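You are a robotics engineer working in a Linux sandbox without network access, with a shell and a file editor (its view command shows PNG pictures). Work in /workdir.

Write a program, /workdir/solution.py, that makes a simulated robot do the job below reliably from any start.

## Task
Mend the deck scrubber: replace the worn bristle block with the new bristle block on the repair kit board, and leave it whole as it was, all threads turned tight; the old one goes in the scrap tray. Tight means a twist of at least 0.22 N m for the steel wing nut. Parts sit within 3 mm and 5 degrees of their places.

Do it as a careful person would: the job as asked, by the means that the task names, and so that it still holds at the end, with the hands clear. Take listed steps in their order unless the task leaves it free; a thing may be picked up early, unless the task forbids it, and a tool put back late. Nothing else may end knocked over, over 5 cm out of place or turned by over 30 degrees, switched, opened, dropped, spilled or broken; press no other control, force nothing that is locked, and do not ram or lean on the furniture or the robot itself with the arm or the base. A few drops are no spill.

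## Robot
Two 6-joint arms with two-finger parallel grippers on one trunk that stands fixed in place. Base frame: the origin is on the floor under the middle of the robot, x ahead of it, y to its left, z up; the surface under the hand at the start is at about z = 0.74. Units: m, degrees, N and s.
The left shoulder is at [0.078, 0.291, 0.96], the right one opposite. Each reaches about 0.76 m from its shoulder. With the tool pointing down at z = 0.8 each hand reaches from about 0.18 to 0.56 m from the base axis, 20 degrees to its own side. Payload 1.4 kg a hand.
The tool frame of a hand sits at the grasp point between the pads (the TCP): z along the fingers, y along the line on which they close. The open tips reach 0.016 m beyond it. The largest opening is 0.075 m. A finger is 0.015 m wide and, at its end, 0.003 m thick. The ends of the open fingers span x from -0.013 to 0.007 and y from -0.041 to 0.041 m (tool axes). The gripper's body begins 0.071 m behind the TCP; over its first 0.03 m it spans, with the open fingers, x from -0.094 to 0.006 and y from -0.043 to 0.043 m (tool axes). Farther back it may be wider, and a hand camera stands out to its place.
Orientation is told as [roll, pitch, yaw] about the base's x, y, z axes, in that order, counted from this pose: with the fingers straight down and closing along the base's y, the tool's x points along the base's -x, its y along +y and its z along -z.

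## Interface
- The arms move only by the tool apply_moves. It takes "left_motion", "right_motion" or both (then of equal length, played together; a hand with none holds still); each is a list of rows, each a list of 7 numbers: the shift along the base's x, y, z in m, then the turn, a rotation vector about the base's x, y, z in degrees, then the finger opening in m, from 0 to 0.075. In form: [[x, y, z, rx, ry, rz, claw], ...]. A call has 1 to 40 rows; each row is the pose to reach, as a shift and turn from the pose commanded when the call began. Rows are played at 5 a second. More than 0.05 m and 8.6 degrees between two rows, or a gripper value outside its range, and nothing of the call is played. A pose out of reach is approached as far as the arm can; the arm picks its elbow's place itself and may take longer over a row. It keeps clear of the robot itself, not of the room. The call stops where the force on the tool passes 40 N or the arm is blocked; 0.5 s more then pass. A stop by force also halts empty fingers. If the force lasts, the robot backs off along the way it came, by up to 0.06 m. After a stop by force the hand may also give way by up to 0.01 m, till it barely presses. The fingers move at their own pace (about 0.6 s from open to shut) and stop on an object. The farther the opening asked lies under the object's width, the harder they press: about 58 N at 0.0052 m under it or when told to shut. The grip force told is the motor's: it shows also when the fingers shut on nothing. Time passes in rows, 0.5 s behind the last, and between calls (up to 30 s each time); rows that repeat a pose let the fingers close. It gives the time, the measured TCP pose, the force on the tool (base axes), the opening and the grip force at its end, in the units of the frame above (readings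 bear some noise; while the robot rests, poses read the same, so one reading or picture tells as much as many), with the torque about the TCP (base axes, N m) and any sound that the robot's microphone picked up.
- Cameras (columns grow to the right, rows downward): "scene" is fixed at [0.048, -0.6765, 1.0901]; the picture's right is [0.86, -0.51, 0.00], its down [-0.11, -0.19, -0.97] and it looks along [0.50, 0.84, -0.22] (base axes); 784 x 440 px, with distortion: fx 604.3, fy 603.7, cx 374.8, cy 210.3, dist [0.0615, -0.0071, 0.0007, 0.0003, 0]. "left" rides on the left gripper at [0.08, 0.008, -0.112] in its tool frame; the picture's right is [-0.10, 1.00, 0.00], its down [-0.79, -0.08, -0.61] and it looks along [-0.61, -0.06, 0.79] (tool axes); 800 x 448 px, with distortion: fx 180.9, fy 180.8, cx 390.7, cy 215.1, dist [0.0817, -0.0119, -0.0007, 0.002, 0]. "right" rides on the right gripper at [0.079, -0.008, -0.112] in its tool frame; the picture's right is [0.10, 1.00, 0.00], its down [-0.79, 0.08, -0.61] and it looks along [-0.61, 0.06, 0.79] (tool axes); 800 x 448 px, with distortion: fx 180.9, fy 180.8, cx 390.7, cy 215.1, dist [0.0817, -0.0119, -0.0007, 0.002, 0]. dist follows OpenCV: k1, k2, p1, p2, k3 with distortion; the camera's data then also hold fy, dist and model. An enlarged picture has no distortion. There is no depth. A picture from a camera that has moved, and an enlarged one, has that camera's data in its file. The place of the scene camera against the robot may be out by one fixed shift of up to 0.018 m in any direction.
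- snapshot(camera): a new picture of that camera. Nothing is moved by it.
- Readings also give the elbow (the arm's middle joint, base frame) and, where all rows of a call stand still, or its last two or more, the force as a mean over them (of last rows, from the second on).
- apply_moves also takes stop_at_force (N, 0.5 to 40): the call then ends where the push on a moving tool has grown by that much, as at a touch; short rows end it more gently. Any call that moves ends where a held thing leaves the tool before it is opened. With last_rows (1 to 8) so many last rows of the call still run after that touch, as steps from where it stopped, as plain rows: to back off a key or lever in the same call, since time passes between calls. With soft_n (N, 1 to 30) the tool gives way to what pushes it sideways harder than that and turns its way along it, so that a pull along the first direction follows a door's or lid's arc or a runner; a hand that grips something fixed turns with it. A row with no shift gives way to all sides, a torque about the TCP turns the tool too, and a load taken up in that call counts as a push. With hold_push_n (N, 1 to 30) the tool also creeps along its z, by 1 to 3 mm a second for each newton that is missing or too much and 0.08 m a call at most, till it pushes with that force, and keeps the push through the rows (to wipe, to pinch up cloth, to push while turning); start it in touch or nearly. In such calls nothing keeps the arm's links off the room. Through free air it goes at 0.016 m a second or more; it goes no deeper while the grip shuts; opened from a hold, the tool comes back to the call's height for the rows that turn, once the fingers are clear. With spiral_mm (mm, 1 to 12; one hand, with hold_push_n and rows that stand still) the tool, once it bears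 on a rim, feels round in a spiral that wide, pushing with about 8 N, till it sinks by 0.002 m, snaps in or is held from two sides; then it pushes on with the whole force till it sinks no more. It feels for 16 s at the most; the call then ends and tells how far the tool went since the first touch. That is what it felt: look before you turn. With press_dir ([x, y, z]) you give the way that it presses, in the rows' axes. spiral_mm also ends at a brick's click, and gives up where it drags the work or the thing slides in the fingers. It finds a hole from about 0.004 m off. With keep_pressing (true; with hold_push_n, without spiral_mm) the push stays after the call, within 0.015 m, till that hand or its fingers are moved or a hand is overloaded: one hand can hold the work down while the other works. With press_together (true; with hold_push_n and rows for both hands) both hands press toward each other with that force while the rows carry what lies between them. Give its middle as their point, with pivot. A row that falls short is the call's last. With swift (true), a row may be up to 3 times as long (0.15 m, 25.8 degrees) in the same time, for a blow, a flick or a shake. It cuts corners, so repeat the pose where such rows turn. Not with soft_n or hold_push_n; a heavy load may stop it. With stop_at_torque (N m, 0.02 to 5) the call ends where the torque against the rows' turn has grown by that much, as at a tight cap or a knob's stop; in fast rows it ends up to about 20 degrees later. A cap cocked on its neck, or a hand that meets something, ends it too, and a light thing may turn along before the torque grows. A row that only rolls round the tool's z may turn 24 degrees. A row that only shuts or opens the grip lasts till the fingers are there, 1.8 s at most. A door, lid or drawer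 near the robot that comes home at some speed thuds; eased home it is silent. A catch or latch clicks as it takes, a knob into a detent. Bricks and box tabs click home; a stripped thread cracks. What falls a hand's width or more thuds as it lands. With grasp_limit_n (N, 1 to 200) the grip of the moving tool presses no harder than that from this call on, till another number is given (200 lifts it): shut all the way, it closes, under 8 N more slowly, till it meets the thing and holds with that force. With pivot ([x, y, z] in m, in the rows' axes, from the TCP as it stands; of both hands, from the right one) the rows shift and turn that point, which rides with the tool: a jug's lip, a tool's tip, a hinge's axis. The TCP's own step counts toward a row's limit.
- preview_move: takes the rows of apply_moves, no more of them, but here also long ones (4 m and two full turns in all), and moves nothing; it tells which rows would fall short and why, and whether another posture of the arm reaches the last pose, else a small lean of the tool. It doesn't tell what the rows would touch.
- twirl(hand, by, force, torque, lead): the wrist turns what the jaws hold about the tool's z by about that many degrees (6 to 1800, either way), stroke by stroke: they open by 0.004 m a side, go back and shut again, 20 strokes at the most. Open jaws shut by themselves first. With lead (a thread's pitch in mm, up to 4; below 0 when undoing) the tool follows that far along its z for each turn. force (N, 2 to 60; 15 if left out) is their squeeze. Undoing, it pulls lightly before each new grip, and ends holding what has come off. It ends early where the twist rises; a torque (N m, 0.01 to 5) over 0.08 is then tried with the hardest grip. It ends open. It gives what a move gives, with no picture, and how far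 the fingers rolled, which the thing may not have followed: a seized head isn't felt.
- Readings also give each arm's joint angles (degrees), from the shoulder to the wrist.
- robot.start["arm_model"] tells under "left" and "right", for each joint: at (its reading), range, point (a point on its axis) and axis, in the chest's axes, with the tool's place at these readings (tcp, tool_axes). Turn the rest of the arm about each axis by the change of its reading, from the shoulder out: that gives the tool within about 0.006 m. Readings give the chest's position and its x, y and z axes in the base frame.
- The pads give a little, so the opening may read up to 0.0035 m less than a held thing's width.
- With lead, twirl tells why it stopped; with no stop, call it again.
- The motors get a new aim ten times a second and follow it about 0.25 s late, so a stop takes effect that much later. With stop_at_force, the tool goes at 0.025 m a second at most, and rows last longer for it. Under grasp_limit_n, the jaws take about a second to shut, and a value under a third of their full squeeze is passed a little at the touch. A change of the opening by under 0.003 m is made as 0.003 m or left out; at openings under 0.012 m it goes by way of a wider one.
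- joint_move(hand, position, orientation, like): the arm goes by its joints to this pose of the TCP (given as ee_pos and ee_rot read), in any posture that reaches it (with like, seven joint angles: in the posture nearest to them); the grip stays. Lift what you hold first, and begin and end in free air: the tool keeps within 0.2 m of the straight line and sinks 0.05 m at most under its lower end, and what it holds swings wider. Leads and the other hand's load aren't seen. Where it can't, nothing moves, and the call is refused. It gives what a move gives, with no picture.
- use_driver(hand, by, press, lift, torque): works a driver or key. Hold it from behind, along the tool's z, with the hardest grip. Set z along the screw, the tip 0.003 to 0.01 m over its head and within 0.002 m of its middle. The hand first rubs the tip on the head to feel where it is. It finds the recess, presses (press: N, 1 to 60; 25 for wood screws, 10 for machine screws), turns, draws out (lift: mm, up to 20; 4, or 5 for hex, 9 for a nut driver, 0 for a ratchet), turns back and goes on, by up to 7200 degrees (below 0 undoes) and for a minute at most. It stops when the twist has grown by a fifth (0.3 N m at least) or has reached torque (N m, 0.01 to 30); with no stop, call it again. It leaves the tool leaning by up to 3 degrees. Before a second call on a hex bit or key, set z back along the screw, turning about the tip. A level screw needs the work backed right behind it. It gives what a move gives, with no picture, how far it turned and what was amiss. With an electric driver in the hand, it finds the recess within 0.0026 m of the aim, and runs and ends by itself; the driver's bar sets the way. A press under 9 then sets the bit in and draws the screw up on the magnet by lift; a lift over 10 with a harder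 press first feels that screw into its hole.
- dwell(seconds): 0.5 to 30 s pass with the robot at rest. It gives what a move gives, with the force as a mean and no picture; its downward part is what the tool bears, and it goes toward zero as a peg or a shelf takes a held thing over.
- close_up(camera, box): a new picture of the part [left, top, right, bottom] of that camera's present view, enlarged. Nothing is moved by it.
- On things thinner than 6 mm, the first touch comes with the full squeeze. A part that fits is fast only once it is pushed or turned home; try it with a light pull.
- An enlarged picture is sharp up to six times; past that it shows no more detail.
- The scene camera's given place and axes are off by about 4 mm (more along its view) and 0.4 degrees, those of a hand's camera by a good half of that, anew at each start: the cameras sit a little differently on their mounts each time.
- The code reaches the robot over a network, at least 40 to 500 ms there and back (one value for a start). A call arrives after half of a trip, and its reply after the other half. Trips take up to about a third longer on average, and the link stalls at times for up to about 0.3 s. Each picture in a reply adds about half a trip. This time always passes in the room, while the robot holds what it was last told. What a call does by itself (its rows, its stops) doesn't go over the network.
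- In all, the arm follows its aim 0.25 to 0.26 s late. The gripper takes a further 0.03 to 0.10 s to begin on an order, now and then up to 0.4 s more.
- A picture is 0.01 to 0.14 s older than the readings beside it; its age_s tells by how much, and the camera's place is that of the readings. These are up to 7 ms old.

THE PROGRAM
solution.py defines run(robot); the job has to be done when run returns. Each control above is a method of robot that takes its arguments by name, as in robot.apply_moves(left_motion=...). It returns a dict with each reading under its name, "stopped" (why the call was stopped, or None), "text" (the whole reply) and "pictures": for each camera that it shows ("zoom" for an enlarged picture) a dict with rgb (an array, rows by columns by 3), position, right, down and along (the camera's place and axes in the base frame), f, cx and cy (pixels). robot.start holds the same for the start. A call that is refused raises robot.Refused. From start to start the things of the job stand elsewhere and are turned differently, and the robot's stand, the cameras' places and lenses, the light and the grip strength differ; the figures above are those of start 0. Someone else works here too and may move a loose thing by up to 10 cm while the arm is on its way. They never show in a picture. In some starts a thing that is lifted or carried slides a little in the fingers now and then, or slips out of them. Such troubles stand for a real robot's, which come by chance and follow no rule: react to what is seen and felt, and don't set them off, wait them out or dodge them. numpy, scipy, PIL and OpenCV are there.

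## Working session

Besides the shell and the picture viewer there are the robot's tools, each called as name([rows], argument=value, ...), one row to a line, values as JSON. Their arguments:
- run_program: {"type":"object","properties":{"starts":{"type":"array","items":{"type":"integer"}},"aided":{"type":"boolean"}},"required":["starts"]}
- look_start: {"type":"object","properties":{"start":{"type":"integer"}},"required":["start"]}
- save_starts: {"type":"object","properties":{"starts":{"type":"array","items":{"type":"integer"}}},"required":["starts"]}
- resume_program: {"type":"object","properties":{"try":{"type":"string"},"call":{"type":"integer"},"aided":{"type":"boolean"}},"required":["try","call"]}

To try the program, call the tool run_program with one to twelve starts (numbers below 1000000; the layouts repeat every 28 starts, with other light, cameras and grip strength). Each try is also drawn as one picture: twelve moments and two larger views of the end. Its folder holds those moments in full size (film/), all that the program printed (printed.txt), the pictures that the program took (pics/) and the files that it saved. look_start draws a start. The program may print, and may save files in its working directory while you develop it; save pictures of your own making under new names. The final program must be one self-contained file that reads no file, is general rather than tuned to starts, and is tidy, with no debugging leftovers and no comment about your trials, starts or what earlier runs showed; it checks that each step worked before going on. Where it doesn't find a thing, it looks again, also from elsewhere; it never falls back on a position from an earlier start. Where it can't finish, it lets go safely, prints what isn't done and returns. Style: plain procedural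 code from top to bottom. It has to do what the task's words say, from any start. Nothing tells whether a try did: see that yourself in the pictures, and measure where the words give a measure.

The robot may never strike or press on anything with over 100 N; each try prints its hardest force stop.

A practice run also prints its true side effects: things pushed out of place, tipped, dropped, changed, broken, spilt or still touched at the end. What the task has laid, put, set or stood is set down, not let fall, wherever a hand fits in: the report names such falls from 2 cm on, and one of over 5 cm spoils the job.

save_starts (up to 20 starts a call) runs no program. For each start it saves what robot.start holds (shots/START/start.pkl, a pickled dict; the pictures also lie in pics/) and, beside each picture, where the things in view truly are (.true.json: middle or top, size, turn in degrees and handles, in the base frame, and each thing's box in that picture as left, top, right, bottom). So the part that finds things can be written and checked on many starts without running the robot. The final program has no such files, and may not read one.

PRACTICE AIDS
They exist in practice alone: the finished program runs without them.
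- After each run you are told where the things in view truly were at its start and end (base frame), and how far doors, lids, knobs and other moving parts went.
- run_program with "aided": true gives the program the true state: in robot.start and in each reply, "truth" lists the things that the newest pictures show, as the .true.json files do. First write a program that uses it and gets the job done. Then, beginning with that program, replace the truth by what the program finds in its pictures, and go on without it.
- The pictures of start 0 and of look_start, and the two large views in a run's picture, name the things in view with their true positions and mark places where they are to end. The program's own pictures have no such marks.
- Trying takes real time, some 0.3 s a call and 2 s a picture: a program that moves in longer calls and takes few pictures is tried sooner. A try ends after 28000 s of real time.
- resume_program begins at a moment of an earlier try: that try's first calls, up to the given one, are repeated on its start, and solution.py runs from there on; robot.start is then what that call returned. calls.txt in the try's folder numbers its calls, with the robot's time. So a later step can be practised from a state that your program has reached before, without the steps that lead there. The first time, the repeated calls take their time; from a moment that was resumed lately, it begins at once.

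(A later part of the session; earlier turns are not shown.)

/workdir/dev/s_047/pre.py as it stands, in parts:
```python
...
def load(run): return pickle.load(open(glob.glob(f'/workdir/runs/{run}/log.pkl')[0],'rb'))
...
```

```bash
cd /workdir/dev/s; cat f1_nut.py
```

```text
# ---------------------------------------------------------------- the wing nut
# Its angle is that of the wing which points to the blocks, and grows as it is undone.

PITCH, NUT_FREE, NUT_HEIGHT, WING, HUB = 1.25, 35.5, 45, 2.8, 15.4
THREAD, TIGHT, WING_TORQUE, HUB_TORQUE = 2200, 0.35, 0.75, {1: 1.5, -1: 1.15}
ON_STUD_SPREAD, NUT_GRIP = (1.5, 1.5, 2, 0.1, 0.1, 10), tool((0, -14, 12), -90, 10)


def wing_grip(job, angle):
    """The near wing between the fingertips; the hand can go right round the stud like this."""
    return place(*job.nut_middle, yaw=angle) @ tool((-14, 0, 12), 0, job.nut_lean)


def hub_grip(job, angle):
    """The hub between the fingertips, so that they drive the wings like a fork."""
    return place(*job.nut_middle, yaw=angle) @ tool((-2, 0, 2), 0, 40, at=TIP_CORNER)


def choose_nut_hand(job):
    for job.nut_lean in (7, 10, 13, 16):
        for hand in job.hands:
            if ease(hand, *[raised(wing_grip(job, angle), 12) for angle in (-98, -45, 0, 45, 78)]) > 30:
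                return hand
    raise Trouble('the wing nut is out of reach')


def wind_to(job, angle):
    """Note that the nut has turned to this angle."""
    job.turned += angle - job.nut_angle
    job.nut_middle[2] = np.clip(job.nut_middle[2] + (angle - job.nut_angle) * PITCH / 360, NUT_SEAT, NUT_FREE)
    job.nut_angle = angle
    job.parts['wing nut'].pose = place(z=job.nut_middle[2], yaw=angle + 90)


def see_wings(job):
    """Look at the nut on the stud. Tells by how much its angle differs from what was thought."""
    wind_to(job, job.nut_angle)
    hand, nut = job.nut_hand, job.parts['wing nut']
    view = look(hand)
    guesses = [nut.pose @ place(yaw=turn) for turn in range(0, 180, 12)]
    T = see(hand, view, nut, guesses, ON_STUD_SPREAD, (6, 4, 3, 2))[0]
    guesses = around(T, 1.5) + [T @ place(yaw=-7), T @ place(yaw=7)]
    T, score = see(hand, view, nut, guesses, ON_STUD_SPREAD, (4, 3, 2, 2))
    if score < 0.35 or np.linalg.norm(T[:2, 3]) > 5:
        raise lose(nut, 'does not show on the stud')
    change = wrap(heading(T) - heading(nut.pose), 180)
    job.nut_middle += (T[:3, 3] - (0, 0, 1) - job.nut_middle) * (0.7, 0.7, 0.25)
    wind_to(job, job.nut_angle + change)
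    return change


def go_to_nut(job):
    fly(job.nut_hand, within_reach(job.nut_hand, raised(wing_grip(job, -90), 50)))
    see_wings(job)


def hand_angle(T):
    return wrap(heading(T) + 180)


def resistance(hand, sense):
    return -sense * hand.job.reply[hand.name + '_moment'][2]


def grip_nut(job, sense):
    """Grip the nut for a stroke: by a wing, or if that has just stalled and there is room for it, by the hub."""
    hand = job.nut_hand

    def choice():
        job.nut_angle = wrap(job.nut_angle + 8 + 10 * sense, 180) - 8 - 10 * sense
        return hub_grip if job.effort == 'stalled' and -63 < sense * job.nut_angle < 42 else wing_grip

    def goal():
        return grip(job, job.nut_angle) @ place(yaw=max(0, job.nut_angle - 83))

    for _ in range(6):
        grip = choice()
        hand.claw = 22 if grip is hub_grip else 13
        travel(hand, raised(goal(), 24))
        if abs(see_wings(job)) < 10 and choice() is grip and grasp(hand, goal(), HUB if grip is hub_grip else WING):
            hand.width = opening(hand)
            return grip
    raise Trouble('the fingers do not get hold of the wing nut')


def wind(job, grip, end, limit):
    """Turn the hand about the stud to `end`. Tells whether the nut withstood `limit` (N m) or pried the fingers."""
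    hand = job.nut_hand
    sense, wary = np.sign(end - hand_angle(hand.goal)), 0
    trail = []  # DBG
    while sense * (end - hand_angle(hand.goal)) > 1:
        angle = hand_angle(hand.goal)
        if wary <= 0 and abs(resistance(hand, sense)) < 0.3 * limit and abs(end - angle) > 20:
            rows = np.linspace(angle, end, int(abs(end - angle) / (6 if grip is wing_grip else 3)) + 2)[1:]
            wary = 3 * move(hand, *[grip(job, row) for row in rows], stop_at_torque=0.33 * limit)
        elif move(hand, grip(job, angle + np.clip(end - angle, -2.5, 2.5))):
            return True
        else:
            wary -= 1
        trail.append('%.0f:%.0f/%.2f/%.1f%s' % (hand_angle(hand.goal), hand_angle(true_pose(hand)), resistance(hand, sense), opening(hand), job.reply.get('sound') or ''))  # DBG
        pried = grip is wing_grip and opening(hand) > hand.width + 1.1
        if resistance(hand, sense) > (0.25 if pried else limit):
            note('stroke STALL', grip.__name__, 'from', job.nut_angle, 'turned', job.turned, 'level', job.nut_middle, 't', job.reply['time'], ' '.join(trail))  # DBG
            return True
    note('stroke', grip.__name__, 'from', job.nut_angle, 'turned', job.turned, 'level', job.nut_middle, 't', job.reply['time'], ' '.join(trail))  # DBG
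    return False


def holds_fast(job):
    """A tight nut withstands the way back too, unlike one that has caught on a block. It is then turned tight again."""
    hand = job.nut_hand
    angle, reached = hand_angle(hand.goal), resistance(hand, -1)
    return wind(job, wing_grip, angle + 27, max(0.7 * reached, 0.35)) and wind(job, wing_grip, angle - 10, WING_TORQUE)


def stroke(job, sense):
    """Grip the nut, turn it on and let go. Gives the twist that it withstood if it is tight, and else 0.

    Near their seat the wings may catch on the corners of the blocks, and then need the stronger grip."""
    hand = job.nut_hand
    grip, withstood = grip_nut(job, sense), 0
    if grip is wing_grip:
        stalled = wind(job, grip, 90 * sense - 8, WING_TORQUE) or resistance(hand, sense) > 0.5
        if sense < 0 and stalled and job.effort and job.nut_angle - hand_angle(hand.goal) < 30:
            if abs(job.nut_angle) > 65 or holds_fast(job):
                withstood = resistance(hand, sense)
        job.effort = 'stalled' if stalled else None
    else:
        end = sense * min(sense * job.nut_angle + 65, 69)
        if not wind(job, grip, end, HUB_TORQUE[sense]) and resistance(hand, sense) > 0.35:
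            wind(job, grip, end + 5 * sense, HUB_TORQUE[sense])
        job.effort = 'forced'
    reached = hand_angle(true_pose(hand))
    if grip is hub_grip:
        reached -= sense * min(20, abs(reached - job.nut_angle))
    wind_to(job, reached)
    hand.goal = grip(job, reached)
    release(hand, 22 if grip is hub_grip else 13, 24)
    return withstood


def headway(job, complaint):
    """Allow one stroke after another for as long as they get the nut on."""
    turned = []
    while len(turned) < 6 or len(turned) < 30 and abs(turned[-1] - turned[-6]) > 20:
        yield
        turned.append(job.turned)
    raise Trouble(complaint)


def unscrew(job):
    """Turn the nut until its thread has run out and its wings stand along the bar."""
    go_to_nut(job)
    for _ in headway(job, 'the wing nut does not come loose'):
        if job.turned > THREAD + 70 and abs(wrap(job.nut_angle - 85, 180)) < 12:
            break
        stroke(job, 1)
    job.turned -= 200


def tighten(job):
    """Turn the nut down until it is tight. If it binds high up on the stud it sits askew, and is turned back first."""
    go_to_nut(job)
    for _ in headway(job, 'the wing nut does not get tight'):
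        sense = -1
        if job.effort and job.nut_middle[2] > NUT_SEAT + 4:
            sense, job.effort = 1, None
        withstood = stroke(job, sense)
        if withstood > TIGHT:
            print('The wing nut is tight: it withstands %.2f N m.' % withstood)
            note('TIGHT angle', job.nut_angle, 'turned', job.turned, 'level', job.nut_middle)  # DBG
            return


def on_stud(nut):
    return np.linalg.norm(nut.pose[:2, 3]) < 3 and nut.pose[2, 3] < STUD_TOP - 0.9


def find_nut(job):
    nut = job.parts['wing nut']
    if nut.lost:
        find(job.nut_hand, nut, by_edges, 0.5, *[place(z=job.nut_middle[2], yaw=turn) for turn in range(0, 180, 15)])


def nut_spot(job):
    """A place for the nut that is out of the way of the bar and the blocks."""
    return place(-25, 60, PLATE_TOP) if job.slot < 0 else place(-68, 170, 0)


def pick_nut(job):
    """Take the nut by its far wing, which leaves it in the camera's sight, and lift it higher than the stud."""
    hand, nut = job.nut_hand, job.parts['wing nut']
    hand.claw = 13
    for height in (50, 24, 24, 24):
        nut.pose = place(*nut.pose[:3, 3], wrap(heading(nut.pose) - 75, 180) + 75)
        fly(hand, raised(nut.pose @ NUT_GRIP, height))
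        guesses = [guess @ place(yaw=turn) for guess in around(nut.pose, 3) for turn in (-12, 0, 12)]
        T, score = see(hand, look(hand), nut, guesses, (4, 4, 0.3, 0.1, 0.1, 10))
        if score < 0.4:
            raise lose(nut, 'is not where it was')
        nut.pose = level(T, nut.pose[2, 3])
        if height < 50 and grasp(hand, nut.pose @ NUT_GRIP, WING):
            take(hand, nut, NUT_GRIP, TIP_VIEW, (3, 3, 3, 3, 3, 3))
            lift(hand, NUT_HEIGHT)
            hand.put_away = lay_nut_aside
            return
    raise Trouble('the fingers do not get hold of the wing nut')


def lay_nut_aside(job):
    hand, nut = job.nut_hand, job.parts['wing nut']
    lift(hand, NUT_HEIGHT)
    haul(hand, place(-25, nut.pose[1, 3], NUT_HEIGHT), level(nut_spot(job), 34))
    set_down(hand, nut_spot(job), 13)


def take_nut_off(job):
    nut = job.parts['wing nut']
    find_nut(job)
    if on_stud(nut):
        unscrew(job)
        checkpoint(job, 'unscrew')  # DBG
    if np.linalg.norm(nut.pose[:3, 3] - nut_spot(job)[:3, 3]) > 10:
        pick_nut(job)
        lay_nut_aside(job)


def set_nut_on_stud(job):
    hand, nut = job.nut_hand, job.parts['wing nut']
    over = place(z=STUD_TOP + 4)
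    pick_nut(job)
    haul(hand, place(-25, 0, NUT_HEIGHT), place(z=NUT_HEIGHT))
    for _ in range(4):
        check_grip(hand)
        for _ in range(3):
            settle(hand, holding(hand, over), 0.4)
            look(hand)
            see_load(hand)
            if np.linalg.norm(nut.pose[:2, 3]) < 0.7:
                break
        move(hand, holding(hand, place(z=NUT_FREE - 2)), step=1.5)
        look(hand)
        see_load(hand)
        if on_stud(nut):
            return release(hand, 13, 24)
        lift(hand, NUT_HEIGHT)
    raise Trouble('the wing nut does not go onto the stud')


def put_nut_back(job):
    find_nut(job)
    if not on_stud(job.parts['wing nut']):
        set_nut_on_stud(job)
        checkpoint(job, 'nut_on')  # DBG
    tighten(job)
```

```bash
cd /workdir/dev/s; cat d_arm.py
```

```text
# ---------------------------------------------------------------- the hands: where they truly are, and moving them
# All goals are true tool poses in the holder's frame. Each hand learns from its own camera by how much its joints
# read wrong and where the holder stands (its `belief`: six joint offsets, then the holder's x, y, z and yaw).

DRIFT, SEEING_NOISE = np.array([0, 0, 0, 0.1, 0.1, 0.2, 1, 1, 1, 0.05]), np.array([0.3] * 3 + [0.15] * 3)


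def ask(job, control, **arguments):
    try:
        return getattr(job.robot, control)(**arguments)
    except job.robot.Refused as refusal:
        raise Trouble('the robot refuses: %s' % refusal) from None


def read_pose(hand):
    reply = hand.job.reply
    R = Rotation.from_euler('xyz', reply[hand.name + '_ee_rot'], degrees=True).as_matrix() @ DOWN
    return pose(R, np.array(reply[hand.name + '_ee_pos']) * 1000)


def new_hand(job, name, side):
    hand = SimpleNamespace(name=name, side=side, job=job, arm=arm_model(job.reply, name), mount=None, lost=True,
                           belief=np.zeros(10), doubt=np.diag(np.square([0, 1.5, 1.5, 3, 3, 3, 0, 0, 0, 0])),
                           trim=np.zeros(6), load=None, claw=75.0)
    hand.command = hand.aim = hand.goal = read_pose(hand)
    hand.last_seen = angles(hand)
    return hand


def angles(hand):
    return np.array(hand.job.reply[hand.name + '_joint angles'])[JOINTS]


def opening(hand):
    return hand.job.reply[hand.name + '_gripper_width'] * 1000


def holder_frame(hand):
    return place(*hand.belief[6:])


def true_pose(hand, belief=None):
    belief = hand.belief if belief is None else belief
    error = inverse(forward(hand.arm, angles(hand))[0]) @ forward(hand.arm, angles(hand) + belief[:6])[0]
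    return inverse(place(*belief[6:])) @ read_pose(hand) @ error


def learn(hand, seen):
    """One step of a Kalman filter, from a tool pose that was seen."""
    hand.doubt += np.diag((DRIFT * (1 + np.linalg.norm(angles(hand) - hand.last_seen) / 50)) ** 2)
    hand.last_seen, before = angles(hand), hand.belief
    for _ in range(3):
        now = true_pose(hand)
        J = np.array([difference(now, true_pose(hand, hand.belief + step)) for step in np.eye(10) * 0.01]).T / 0.01
        gain = hand.doubt @ J.T @ np.linalg.inv(J @ hand.doubt @ J.T + np.diag(SEEING_NOISE ** 2))
        hand.belief = before + gain @ (difference(now, seen) + J @ (hand.belief - before))
    hand.doubt = hand.doubt - gain @ J @ hand.doubt


def ease(hand, *goals):
    """The elbow's least bend at these goals, or 0 if one is out of reach. A stretched arm is unsteady."""
    margins = np.c_[hand.belief[:6].clip(min=0), hand.belief[:6].clip(max=0)] + np.outer([2, 2, 20, 3, 2, 1.5], [1, -1])
    limits, least = hand.arm.limits + margins, 180
    for goal in goals:
        wanted = holder_frame(hand) @ goal
        seed = np.r_[hand.arm.rest[:5], np.clip(hand.side * attitude(wanted)[5] + 30, -100, 100)]
        joints, miss = backward(hand.arm, wanted, seed, limits)
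        if miss > 0.5:
            return 0
        least = min(least, joints[2] - hand.belief[2])
    return least


def start_afresh(hand):
    """Count further moves from where the hand has come to rest."""
    hand.command = hand.aim = read_pose(hand)
    hand.goal, hand.trim = true_pose(hand), np.zeros(6)


def play(hand, poses, **options):
    """Play a list of commanded poses. Tells whether the robot stopped early."""
    job = hand.job
    for first in range(0, len(poses), 40):
        rows = [np.r_[difference(hand.command, T), hand.claw] for T in poses[first:first + 40]]
        options[hand.name + '_motion'] = np.divide(rows, (1000, 1000, 1000, 1, 1, 1, 1000)).tolist()
        job.reply = ask(job, 'apply_moves', **options)
        hand.command = poses[first:first + 40][-1]
        raw(hand)  # DBG
        stopped = job.reply['stopped'] or 'out of reach' in job.reply['text']
        if stopped:
            start_afresh(hand)
        if hand.load:
            hand.load.pose = true_pose(hand) @ hand.held
            if opening(hand) < hand.width / 2:
                lost, hand.load = hand.load, None
                lost.pose = resting(job, lost, lost.pose)
                raise lose(lost, 'slipped out of the fingers')
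        if stopped:
            return True
    return False


def move(hand, *goals, step=10, turn=6, **options):
    """Go through the goals in rows of at most `step` mm and `turn` degrees, with the wrist's roll within its stops."""
    joints, last, poses, stops = angles(hand) + hand.belief[:6], hand.command, [], hand.arm.limits[5] + (1.5, -1.5)
    for hand.goal in goals:
        wanted = holder_frame(hand) @ hand.goal
        joints = backward(hand.arm, wanted, joints, hand.arm.limits + [-10, 10])[0]
        readings = joints - hand.belief[:6]
        readings[5] = np.clip(readings[5], *stops)
        T, J = forward(hand.arm, readings)
        hand.aim = wanted @ inverse(forward(hand.arm, joints)[0]) @ T
        roll = readings[5] + hand.trim[3:] @ J[3:, 5]
        hand.trim -= (roll - np.clip(roll, *stops)) * J[:, 5]
        leg = difference(last, moved(hand.aim, hand.trim))
        count = max(1, int(np.ceil(max(np.linalg.norm(leg[:3]) / step, np.linalg.norm(leg[3:]) / turn) - 0.05)))
        poses += [moved(last, leg * (k + 1) / count) for k in range(count)]
        last = poses[-1]
    return play(hand, poses, **options)


def way(hand, start, goal, leg=np.inf):
    """Poses that take the fingertips straight from start to goal; the fins never swing past the robot's side."""
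    frame = holder_frame(hand)
    a, b = attitude(frame @ start), attitude(frame @ goal)
    count = int(max(np.linalg.norm((b - a)[:3]) // leg, np.linalg.norm((b - a)[3:]) // 7.5)) + 1
    return [inverse(frame) @ from_attitude(a + (b - a) * (k + 1) / count) for k in range(count)]


def from_shoulder(hand, T):
    return (T[:3, 3] - carry(inverse(holder_frame(hand)), hand.arm.points[0]))[:2]


def within_reach(hand, T, bend=33, most=130):
    """The tool pose T, up to `most` nearer to the shoulder if the elbow would else be bent too little."""
    out = from_shoulder(hand, T)
    nearer = (place(*-out * distance / np.linalg.norm(out)) @ T for distance in range(0, most, 6))
    return next((near for near in nearer if ease(hand, near) > bend), T)


def easy_way(hand, start, goal):
    return [within_reach(hand, T, 27, 45) for T in way(hand, start, goal)[:-1]] + [goal]


def travel(hand, *goals):
    """Go through free air, and back again if something is in the way."""
    hand.trim = np.zeros(6)
    for goal in goals:
        start = true_pose(hand)
        move(hand, *easy_way(hand, start, goal), step=35, turn=8)
        miss = difference(true_pose(hand), goal)
        if np.linalg.norm(miss[:3]) > 18 or np.linalg.norm(miss[3:]) > 7:
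            note('BLOCKED', miss, hand.job.reply['text'][-300:].replace('\n', ' '))  # DBG
            move(hand, *easy_way(hand, hand.goal, start), step=35, turn=8)
            start_afresh(hand)
            raise Trouble('the %s hand does not get where it has to go' % hand.name)
    for _ in range(3):
        if np.linalg.norm(shortfall(hand)[:2]) > 5:
            correct(hand, 0.7)
            move(hand, hand.goal)


def at_least(T, height):
    """The tool pose T with the fingertips at this height at least."""
    return raised(T, max(0, height - carry(T, FINGERTIP)[2]))


def way_up(hand, T):
    """Poses that lead from T to above everything on the board."""
    high = within_reach(hand, at_least(T, 92))
    return [at_least(T, 70), high] if carry(T, FINGERTIP)[2] < 65 and np.abs(high - T)[:2, 3].max() > 1 else [high]


def rise(hand):
    if carry(true_pose(hand), FINGERTIP)[2] < 85:
        travel(hand, *way_up(hand, true_pose(hand)))


def fly(hand, goal):
    """Go to a goal by a way that leads over everything on the board."""
    if np.linalg.norm(difference(true_pose(hand), goal) / (20, 20, np.inf, 15, 15, 15)) > 1:
        rise(hand)
        if carry(goal, FINGERTIP)[2] < 85:
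            travel(hand, *way_up(hand, goal)[::-1])
    travel(hand, goal)


def park(hand):
    """Take a hand up and back to its own side."""
    goal = inverse(holder_frame(hand)) @ tool((300, 330 * hand.side, 960), 0, 10)
    if np.linalg.norm(difference(true_pose(hand), goal)) > 30:
        rise(hand)
        travel(hand, goal)


def jaws(hand, claw, force=200):
    hand.claw = claw
    play(hand, [hand.command] * 3, grasp_limit_n=force)
    return opening(hand)


def shortfall(hand):
    """By how much the soft joints miss their aim, along the holder's axes."""
    return difference(read_pose(hand), hand.aim)[:3] @ holder_frame(hand)[:3, :3]


def correct(hand, gain):
    """Make up for the shortfall in later moves."""
    hand.trim += gain * np.clip(difference(read_pose(hand), hand.aim), -5, 5)


def settle(hand, goal, within=0.6):
    """Creep up on a goal in free air."""
    for _ in range(6):
        move(hand, goal)
        if np.linalg.norm(shortfall(hand) * (1, 1, 0.4)) < within:
            return
        correct(hand, 0.4)


def descend(hand, goal):
    """Come down on a goal in stages, each of which corrects the one before. Tells whether the hand got there."""
    for height, gain in ((11, 0.8), (0, 0.8), (0, 0.6), (0, 0.6)):
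        correct(hand, gain)
        move(hand, raised(goal, height), step=5)
        above = true_pose(hand)[2, 3] - goal[2, 3]
        if height == 0 and not 2 < above < 5:
            break
    note('   descend', difference(true_pose(hand), goal)[:3])  # DBG
    return above < 3


def grasp(hand, goal, width, force=200):
    """Come down around a thing and shut the fingers. If they don't meet its width, open them and go back up."""
    claw, hover = hand.claw, hand.goal
    if descend(hand, goal) and abs(jaws(hand, 0, force) - width) < 1.8:
        return True
    show(hand, 'MISSED')  # DBG
    jaws(hand, claw)
    travel(hand, hover)
    return False


def release(hand, claw, height):
    hand.load = None
    jaws(hand, claw)
    move(hand, raised(hand.goal, height))
```

```bash
cd /workdir; d=$(ls -d runs/048_start50030*); cut -c1-260 $d/notes.txt | head -75; cat dev/s/b_model.py
```

```text
mount left [ 1.28 -1.16 -3.96  0.09  0.01 -0.07] 0.33
holder left [466.  66. 749.] -4.0 0.33
look left [-11.67  10.36   5.23  -1.95  -2.32  -2.2 ] [0.66 0.67 0.65] 577
      #0 c7 t9
brass [1. 0. 1. 1.]
brass [1. 0. 1. 1.]
mount right [-3.97  1.17  1.9  -0.07  0.    0.05] 0.34
holder right [493.  76. 749.] -6.0 0.6
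look right [ 8.5  26.11 -2.15 -4.19  2.3  -4.17] [0.7  0.73 0.72] 533
      #1 c13 t19
nut hand left 7
===== take_nut_off 22.4
look left [-4.78  1.44 -2.77  0.83 -0.83  0.04] [0.51 0.7  0.7 ] 521
      #2 c16 t26
see wing nut [ 0.14 -0.09 29.1  -0.    0.    0.23] 0.75
      #3 c16 t26
see wing nut [ 0.12  0.03 29.29 -0.01  0.01  0.22] 0.75
      #4 c16 t26
look left [-0.56 -1.44  0.69  0.06 -0.2  -0.15] [0.71 0.7  0.71] 424
      #5 c18 t28
see wing nut [ 0.16 -0.02 29.32 -0.    0.    0.44] 0.72
      #6 c18 t28
see wing nut [ 0.18  0.2  29.68 -0.01  0.01  0.42] 0.71
      #7 c18 t28
   descend [ 0.7   0.18 -0.11]
stroke STALL wing_grip from -89.58 turned 0.42 level [ 0.15  0.14 28.51] t 40.8 -45:-45/0.14/2.7 -42:-44/0.35/2.7 -40:-42/0.50/3.1 -37:-40/0.58/3.2 -35:-37/0.61/3.6 -32:-35/0.61/4.1
look left [-1.57  0.97  0.31 -0.16 -0.13 -0.31] [0.68 0.67 0.67] 736
      #8 c31 t45
see wing nut [   0.1    -0.37   28.8    -0.     -0.01 -138.12] 0.64
      #9 c31 t45
see wing nut [   0.11   -0.36   28.81   -0.01   -0.01 -138.06] 0.65
      #10 c31 t45
look left [-0.57 -0.22  1.05  0.07 -0.1   0.11] [0.76 0.76 0.75] 586
      #11 c33 t47
see wing nut [-0.37 -0.15 29.05  0.    0.   42.68] 0.63
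      #12 c33 t47
see wing nut [-0.51  0.04 29.19  0.    0.   42.66] 0.62
      #13 c33 t47
   descend [-0.08 -0.1   0.21]
stroke hub_grip from -47.34 turned 42.66 level [-0.32 -0.04 28.45] t 62.5 -23:-23/0.24/15.6 -20:-22/0.45/15.6 -18:-21/0.61/15.6 -15:-19/0.96/16.0 -13:-17/1.07/16.2 -10:-12/0.36/15.8 18:18/0.10/15.6
look left [ 1.64  0.08 -2.12  0.42 -0.35 -0.1 ] [0.71 0.72 0.71] 883
      #14 c47 t67
see wing nut [-0.09 -0.18 28.69  0.   -0.   84.71] 0.65
      #15 c47 t67
see wing nut [-0.07 -0.23 28.67  0.   -0.   84.55] 0.66
      #16 c47 t67
   descend [ 0.67 -0.13  2.25]
stroke STALL wing_grip from -5.45 turned 84.55 level [-0.15 -0.18 28.45] t 79.0 41:41/0.23/3.1 44:42/0.45/3.1 46:44/0.55/3.2 49:46/0.57/3.6 51:48/0.60/3.9 54:50/0.65/4.3
look left [ 0.17  0.77  1.21 -0.39  0.5  -0.07] [0.68 0.68 0.68] 789
      #17 c60 t83
see wing nut [  0.02   0.33  29.66   0.     0.   -53.46] 0.7
      #18 c60 t83
see wing nut [ -0.04   0.25  29.76   0.01   0.   -53.53] 0.72
      #19 c60 t83
look left [ 0.84  0.4  -0.45 -0.68 -0.2  -0.24] [0.7 0.7 0.7] 811
      #20 c62 t86
see wing nut [  0.08   0.41  29.54   0.01   0.   126.46] 0.64
      #21 c62 t86
see wing nut [  0.15   0.44  29.49   0.01   0.   126.47] 0.66
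      #22 c62 t86
   descend [ 0.19 -0.63 -0.75]
stroke hub_grip from 36.47 turned 126.47 level [ 0.08  0.34 28.59] t 97.2 63:63/0.22/15.6 65:63/0.23/15.6 68:63/0.31/15.6 69:64/0.44/15.8
stroke hub_grip from 36.47 turned 126.47 level [ 0.08  0.34 28.59] t 98.9 72:64/0.43/15.8 74:65/0.45/15.8
BLOCKED [ 4.66 -7.24  1.59  3.04  3.58  5.53] r_width: 0.075 right_finger_force: 0.1 right_joint angles: [-6.6, -7.4, 0.0, 110.7, 62.4, 87.3, -7.0] right_elbow: [0.0459, -0.2979, 1.222] left joints allow a turn about the tool's z of: [190.0, -50.0] chest posit
TROUBLE the left hand does not get where it has to go 105.5
CHECKPOINT trouble75 call 75 t 105.5
look left [0.64 0.57 0.41 0.04 0.35 0.5 ] [0.63 0.64 0.65] 455
      #23 c78 t111
see wing nut [  0.35  -0.31  29.56   0.     0.   126.02] 0.76
      #24 c78 t111
see wing nut [  0.39   0.18  30.31   0.01   0.   125.94] 0.78
      #25 c78 t111
look left [-1.73 -0.25 -0.1  -0.14  0.03 -0.47] [0.75 0.75 0.75] 875
      #26 c80 t116
see wing nut [  0.12   0.57  29.41   0.01  -0.   125.62] 0.65
# ---------------------------------------------------------------- shapes, as lists of convex solids

def solid(points, colour='', edges=True):
    points = np.asarray(points, float)
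    hull = ConvexHull(points)
    normals = hull.equations[:, :3]
    found = [(*np.delete(facet, k), i, j) for i, facet in enumerate(hull.simplices)
             for k, j in enumerate(hull.neighbors[i]) if j > i and normals[i] @ normals[j] < 0.99999]
    a, b, i, j = np.transpose(found)
    return SimpleNamespace(
        points=points, planes=np.unique(hull.equations.round(5) + 0.0, axis=0), colour=colour, edges=edges,
        a=points[a], b=points[b], left=normals[i], right=normals[j], sharp=(normals[i] * normals[j]).sum(1) < 0.85)


def corners(shape):
    return np.vstack([body.points for body in shape])


def prism(outline, bottom, top, colour='', edges=True):
    return solid([(x, y, z) for z in (bottom, top) for x, y in outline], colour, edges)


def cuboid(x0, x1, y0, y1, bottom, top, colour='', edges=True):
    return prism([(x0, y0), (x1, y0), (x1, y1), (x0, y1)], bottom, top, colour, edges)


def post(y, rings, colour=''):
    turns = np.arange(20) * np.pi / 10
    return solid([(r * np.cos(t), y + r * np.sin(t), z) for r, z in rings for t in turns], colour)


def mirrored(half, y=0):
    return [(x, y + side * width) for x, width in half for side in (-1, 1)]


def block_shape(colour, bristles, height):
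    """Origin under the middle of the flange; x points to the end that goes in first."""
    tufts = [(x, y, z) for z, half in ((23.85, [(-19, 15.5), (38, 15.5)]), (height, [(-20.5, 17.5), (39.5, 17.5)]))
             for x, y in mirrored(half)]
    return [prism(mirrored([(-40, 21.5), (37, 21.5), (40, 18.5)]), 0, 5.6, colour),
            cuboid(-20.2, 38.9, -16.45, 16.45, 5.6, 23.85, colour), solid(tufts, bristles, False)]


def finger_shape(opening, margin=0.0):
    """Both fingers in the tool frame: their ends alone, or with a margin the whole gripper as a screen."""
    end = [(6.3, 0.33, 15.6), (6.3, 1.4, 16.1), (6.3, 3, 15.6), (-5.7, 0.33, 15.6), (-5.7, 3, 15.6),
           (6.5, 2.1, -10), (6.5, 7.4, -10), (-32, 2.1, -10), (-32, 4.1, -10)]
    root = end[5:] + [(7, 4, -71), (7, 23, -55), (-95, 4, -71), (-75, 21, -55)]
    pad = np.array([(x, y, z) for x in (-1, 1) for y in (-1, 1) for z in (-1, 1)]) * margin
    pieces = [(np.array(piece)[:, None] + pad).reshape(-1, 3) for piece in ([end, root] if margin else [end])]
    return [solid((piece + (0, opening / 2, 0)) * (1, side, 1), 'dark', not margin)
            for piece in pieces for side in (-1, 1)]


PLATE_TOP, BAR_SEAT, BAR_THICK, STUD_TOP, PIN_Y = 11.8, 17.5, 10.95, 39.5, 113.0
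SLOTS, SEATED_X, TRAY_FLOOR, TABLE_TOP = (-84, -28, 28, 84), 34.0, 4.0, -9.0
NUT_SEAT, BOARD_LEVEL = BAR_SEAT + BAR_THICK, 749.0

HOLDER = [cuboid(-35.9, 77.8, -122, 122, 0, PLATE_TOP), cuboid(74, 78.7, -122, 122, PLATE_TOP, 21.5),
          post(0, [(4, PLATE_TOP), (4, STUD_TOP - 1.5), (2.8, STUD_TOP)])]
HOLDER += [post(y, [(3, PLATE_TOP), (3, 31.6), (1.9, 33.7)]) for y in (-PIN_Y, PIN_Y)]
HOLDER += [prism(mirrored(half, y), bottom, top) for y in (-112, -56, 0, 56, 112) for half, bottom, top in (
    ([(21.1, 7.6), (25, 9.7), (74, 9.7)], 18.7, 21.45), ([(14.1, 2.8), (18.3, 5.8), (74, 5.8)], PLATE_TOP, 18.7))]
BOARD = [cuboid(-91.1, 118.2, -310, 310, -9, 0, 'wood')]
BOARD += [cuboid(x, x + a, side * 123.65 + side * b, side * 131.2, 0, 5.9) for side in (-1, 1)
          for x, a, b in ((-45, 7.55, -23.85), (-45, 31.4, 0), (87.85, -7.55, -23.85), (87.85, -31.4, 0))]
BAR = [cuboid(-11, 11, -122, 122, 0, BAR_THICK, 'red')]
BAR += [post(y, [(r, BAR_THICK), (r, BAR_THICK + 0.02)], 'dark') for y, r in ((-PIN_Y, 4.5), (0, 5.2), (PIN_Y, 4.5))]
TRAY = [cuboid(*sides, 0, top, 'orange', False) for *sides, top in (
    (-75, 75, -60, 60, TRAY_FLOOR), (-75, -71, -60, 60, 28), (71, 75, -60, 60, 28),
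    (-75, 75, -60, -56, 28), (-75, 75, 56, 60, 28))]
WING_OUTLINE = (7.5, 2.5), (7.5, 10.5), (12.7, 20.3), (17.5, 20.5), (19.5, 18), (18.2, 7)
NUT = [post(0, [(8.5, 0), (8.5, 10.5)])]
NUT += [solid([(x, side * r, z) for x in (-1.9, 1.9) for r, z in WING_OUTLINE]) for side in (-1, 1)]
NEW_BLOCK, WORN_BLOCK = block_shape('blue', 'gold', 53.5), block_shape('grey', 'grey', 35.5)
```

```bash
cd /workdir/dev/s; cat rw.py; python3 rw.py 048_start50030 60 76 q | cut -c1-250; python3 - <<'E'
import pickle
s=pickle.load(open('/workdir/shots/0/start.pkl','rb'))
for j in s['arm_model']['left']['joints'] if 'joints' in s['arm_model']['left'] else s['arm_model']['left']: print(j)
E
```

```text
exec(open('/workdir/dev/s/pre.py').read())
R=pickle.load(open(f'/workdir/runs/{sys.argv[1]}/raw.pkl','rb')); a,b=int(sys.argv[2]),int(sys.argv[3])
for e in R:
    if a<=e['call']<=b:
        r=e['r']; n=e['hand']; p=np.array(r[n+'_ee_pos'])*1000
        extra=[l for l in r['text'].split('\n') if not l.startswith(('left_','right_','time','chest'))]
        print(e['call'],r['time'],n,'pos',p,'rot',r[n+'_ee_rot'],'lag',e['cmd'][:3,3]-p,'F',r[n+'_ft_force'],'w',r[n+'_gripper_width'],r[n+'_finger_force'],'q' if len(sys.argv)>4 else '',r[n+'_joint angles'] if len(sys.argv)>4 else '',' '.join(extra)[:200])
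61 85.6 left pos [473.5  52.8 814.7] rot [4.2, -37.8, 33.6] lag [0.8  0.82 0.49] F [-0.8, 0.7, -0.9] w 0.0223 0.0 q [38.9, 49.5, 0.0, 74.1, 48.2, 127.2, 71.2] left joints allow a turn about the tool's z of: [190.0, -40.0]
63 87.9 left pos [473.7  53.2 804.8] rot [5.1, -38.3, 32.1] lag [ 0.62  0.94 -1.64] F [0.9, -0.1, 2.5] w 0.0223 0.2 q [39.1, 50.5, 0.0, 74.9, 46.3, 127.9, 70.1] left joints allow a turn about the tool's z of: [190.0, -40.0]
64 89.2 left pos [473.5  54.1 792.5] rot [5.6, -38.4, 31.8] lag [ 0.82  0.25 -1.97] F [0.3, 0.6, 2.5] w 0.0223 0.1 q [39.1, 51.7, 0.0, 75.6, 44.7, 128.0, 70.1] left joints allow a turn about the tool's z of: [190.0, -40.0]
65 90.6 left pos [474.1  53.9 791.8] rot [5.6, -38.4, 31.8] lag [ 0.22  0.45 -1.27] F [-4.5, 5.2, 1.8] w 0.0155 53.0 q [39.1, 52.0, 0.0, 75.2, 44.7, 128.1, 70.1] left joints allow a turn about the tool's z of: [190.0, -40.0]
66 94.6 left pos [477.7  52.8 796.8] rot [6.3, -40.9, 57.7] lag [-1.05 -1.15 -1.48] F [3.8, -4.2, 2.1] w 0.0156 52.9 q [39.2, 73.4, 0.0, 33.3, 87.2, 129.2, 104.2] left hand out of reach, approached as far as the arm can: row 11 (row 11: joint 4 at it
67 95.5 left pos [476.9  52.4 796.8] rot [6.1, -40.9, 57.8] lag [-1.14 -1.37 -0.74] F [0.4, -0.1, 2.3] w 0.0156 53.0 q [39.3, 72.9, 0.0, 34.2, 86.7, 129.3, 104.3] left joints allow a turn about the tool's z of: [0.0, -10.0]
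68 96.3 left pos [477.1  53.2 796.8] rot [5.7, -40.9, 58.3] lag [-1.18 -2.3  -0.42] F [4.7, -4.9, 2.4] w 0.0156 53.0 q [39.2, 72.2, 0.0, 35.7, 85.8, 129.2, 104.5] left joints allow a turn about the tool's z of: [0.0, -10.0]
69 97.2 left pos [477.1  53.5 796.6] rot [5.3, -40.9, 59.3] lag [-0.9  -2.85 -0.03] F [-0.6, 1.1, 2.4] w 0.0158 53.4 q [39.1, 72.3, 0.0, 35.5, 86.1, 129.2, 105.4] left joints allow a turn about the tool's z of: [0.0, -10.0]
70 98.0 left pos [477.1  53.5 796.6] rot [5.3, -40.9, 59.3] lag [-0.78 -2.98  0.27] F [0.3, -0.7, 2.2] w 0.0158 52.8 q [39.1, 72.3, 0.0, 35.5, 86.1, 129.2, 105.4] left joints allow a turn about the tool's z of: [0.0, -10.0]
71 98.9 left pos [477.   53.8 796.5] rot [4.6, -40.9, 60.4] lag [-0.61 -3.44  0.71] F [2.0, -4.1, 3.5] w 0.0158 53.5 q [39.1, 71.8, 0.0, 36.6, 85.6, 129.1, 106.2] left joints allow a turn about the tool's z of: [0.0, 0.0]
72 100.3 left pos [475.8  55.5 795.5] rot [4.1, -40.8, 62.8] lag [ 0.59 -5.14  1.71] F [-2.7, 2.4, 0.9] w 0.0219 0.0 q [38.9, 72.4, 0.0, 35.5, 87.0, 128.6, 108.5] left joints allow a turn about the tool's z of: [0.0, 0.0]
73 102.0 left pos [470.9  58.9 809.9] rot [4.1, -38.9, 35.0] lag [ 3.24 -6.2   7.24] F [-0.4, -0.5, -2.5] w 0.0218 0.1 q [38.9, 49.0, 0.0, 76.5, 46.9, 128.4, 72.7] left joints allow a turn about the tool's z of: [200.0, -40.0]
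74 103.8 left pos [461.4  51.9 825.8] rot [-1.3, -5.8, 38.6] lag [ 4.57 -7.05  2.81] F [-5.9, 3.3, 0.2] w 0.0128 0.0 q [28.5, 51.8, 0.0, 64.3, 60.5, 94.8, 66.9] left joints allow a turn about the tool's z of: [190.0, -50.0]
75 105.5 left pos [465.8  64.9 805.4] rot [2.7, -38.5, 29.0] lag [ 5.1  -6.01  4.5 ] F [4.5, -3.6, -1.4] w 0.0128 0.1 q [38.3, 43.8, 0.0, 87.4, 34.7, 126.3, 63.5] left joints allow a turn about the tool's z of: [190.0, -50.0]
76 106.5 left pos [466.9  65.3 846.7] rot [2.5, -38.6, 29.1] lag [-1.18 -0.33  1.11] F [2.3, -2.2, -1.8] w 0.0128 0.1 q [38.1, 39.9, 0.0, 84.0, 41.7, 126.3, 63.3] left joints allow a turn about the tool's z of: [190.0, -50.0]
at
range
point
axis
slides
tcp
tool_axes
```

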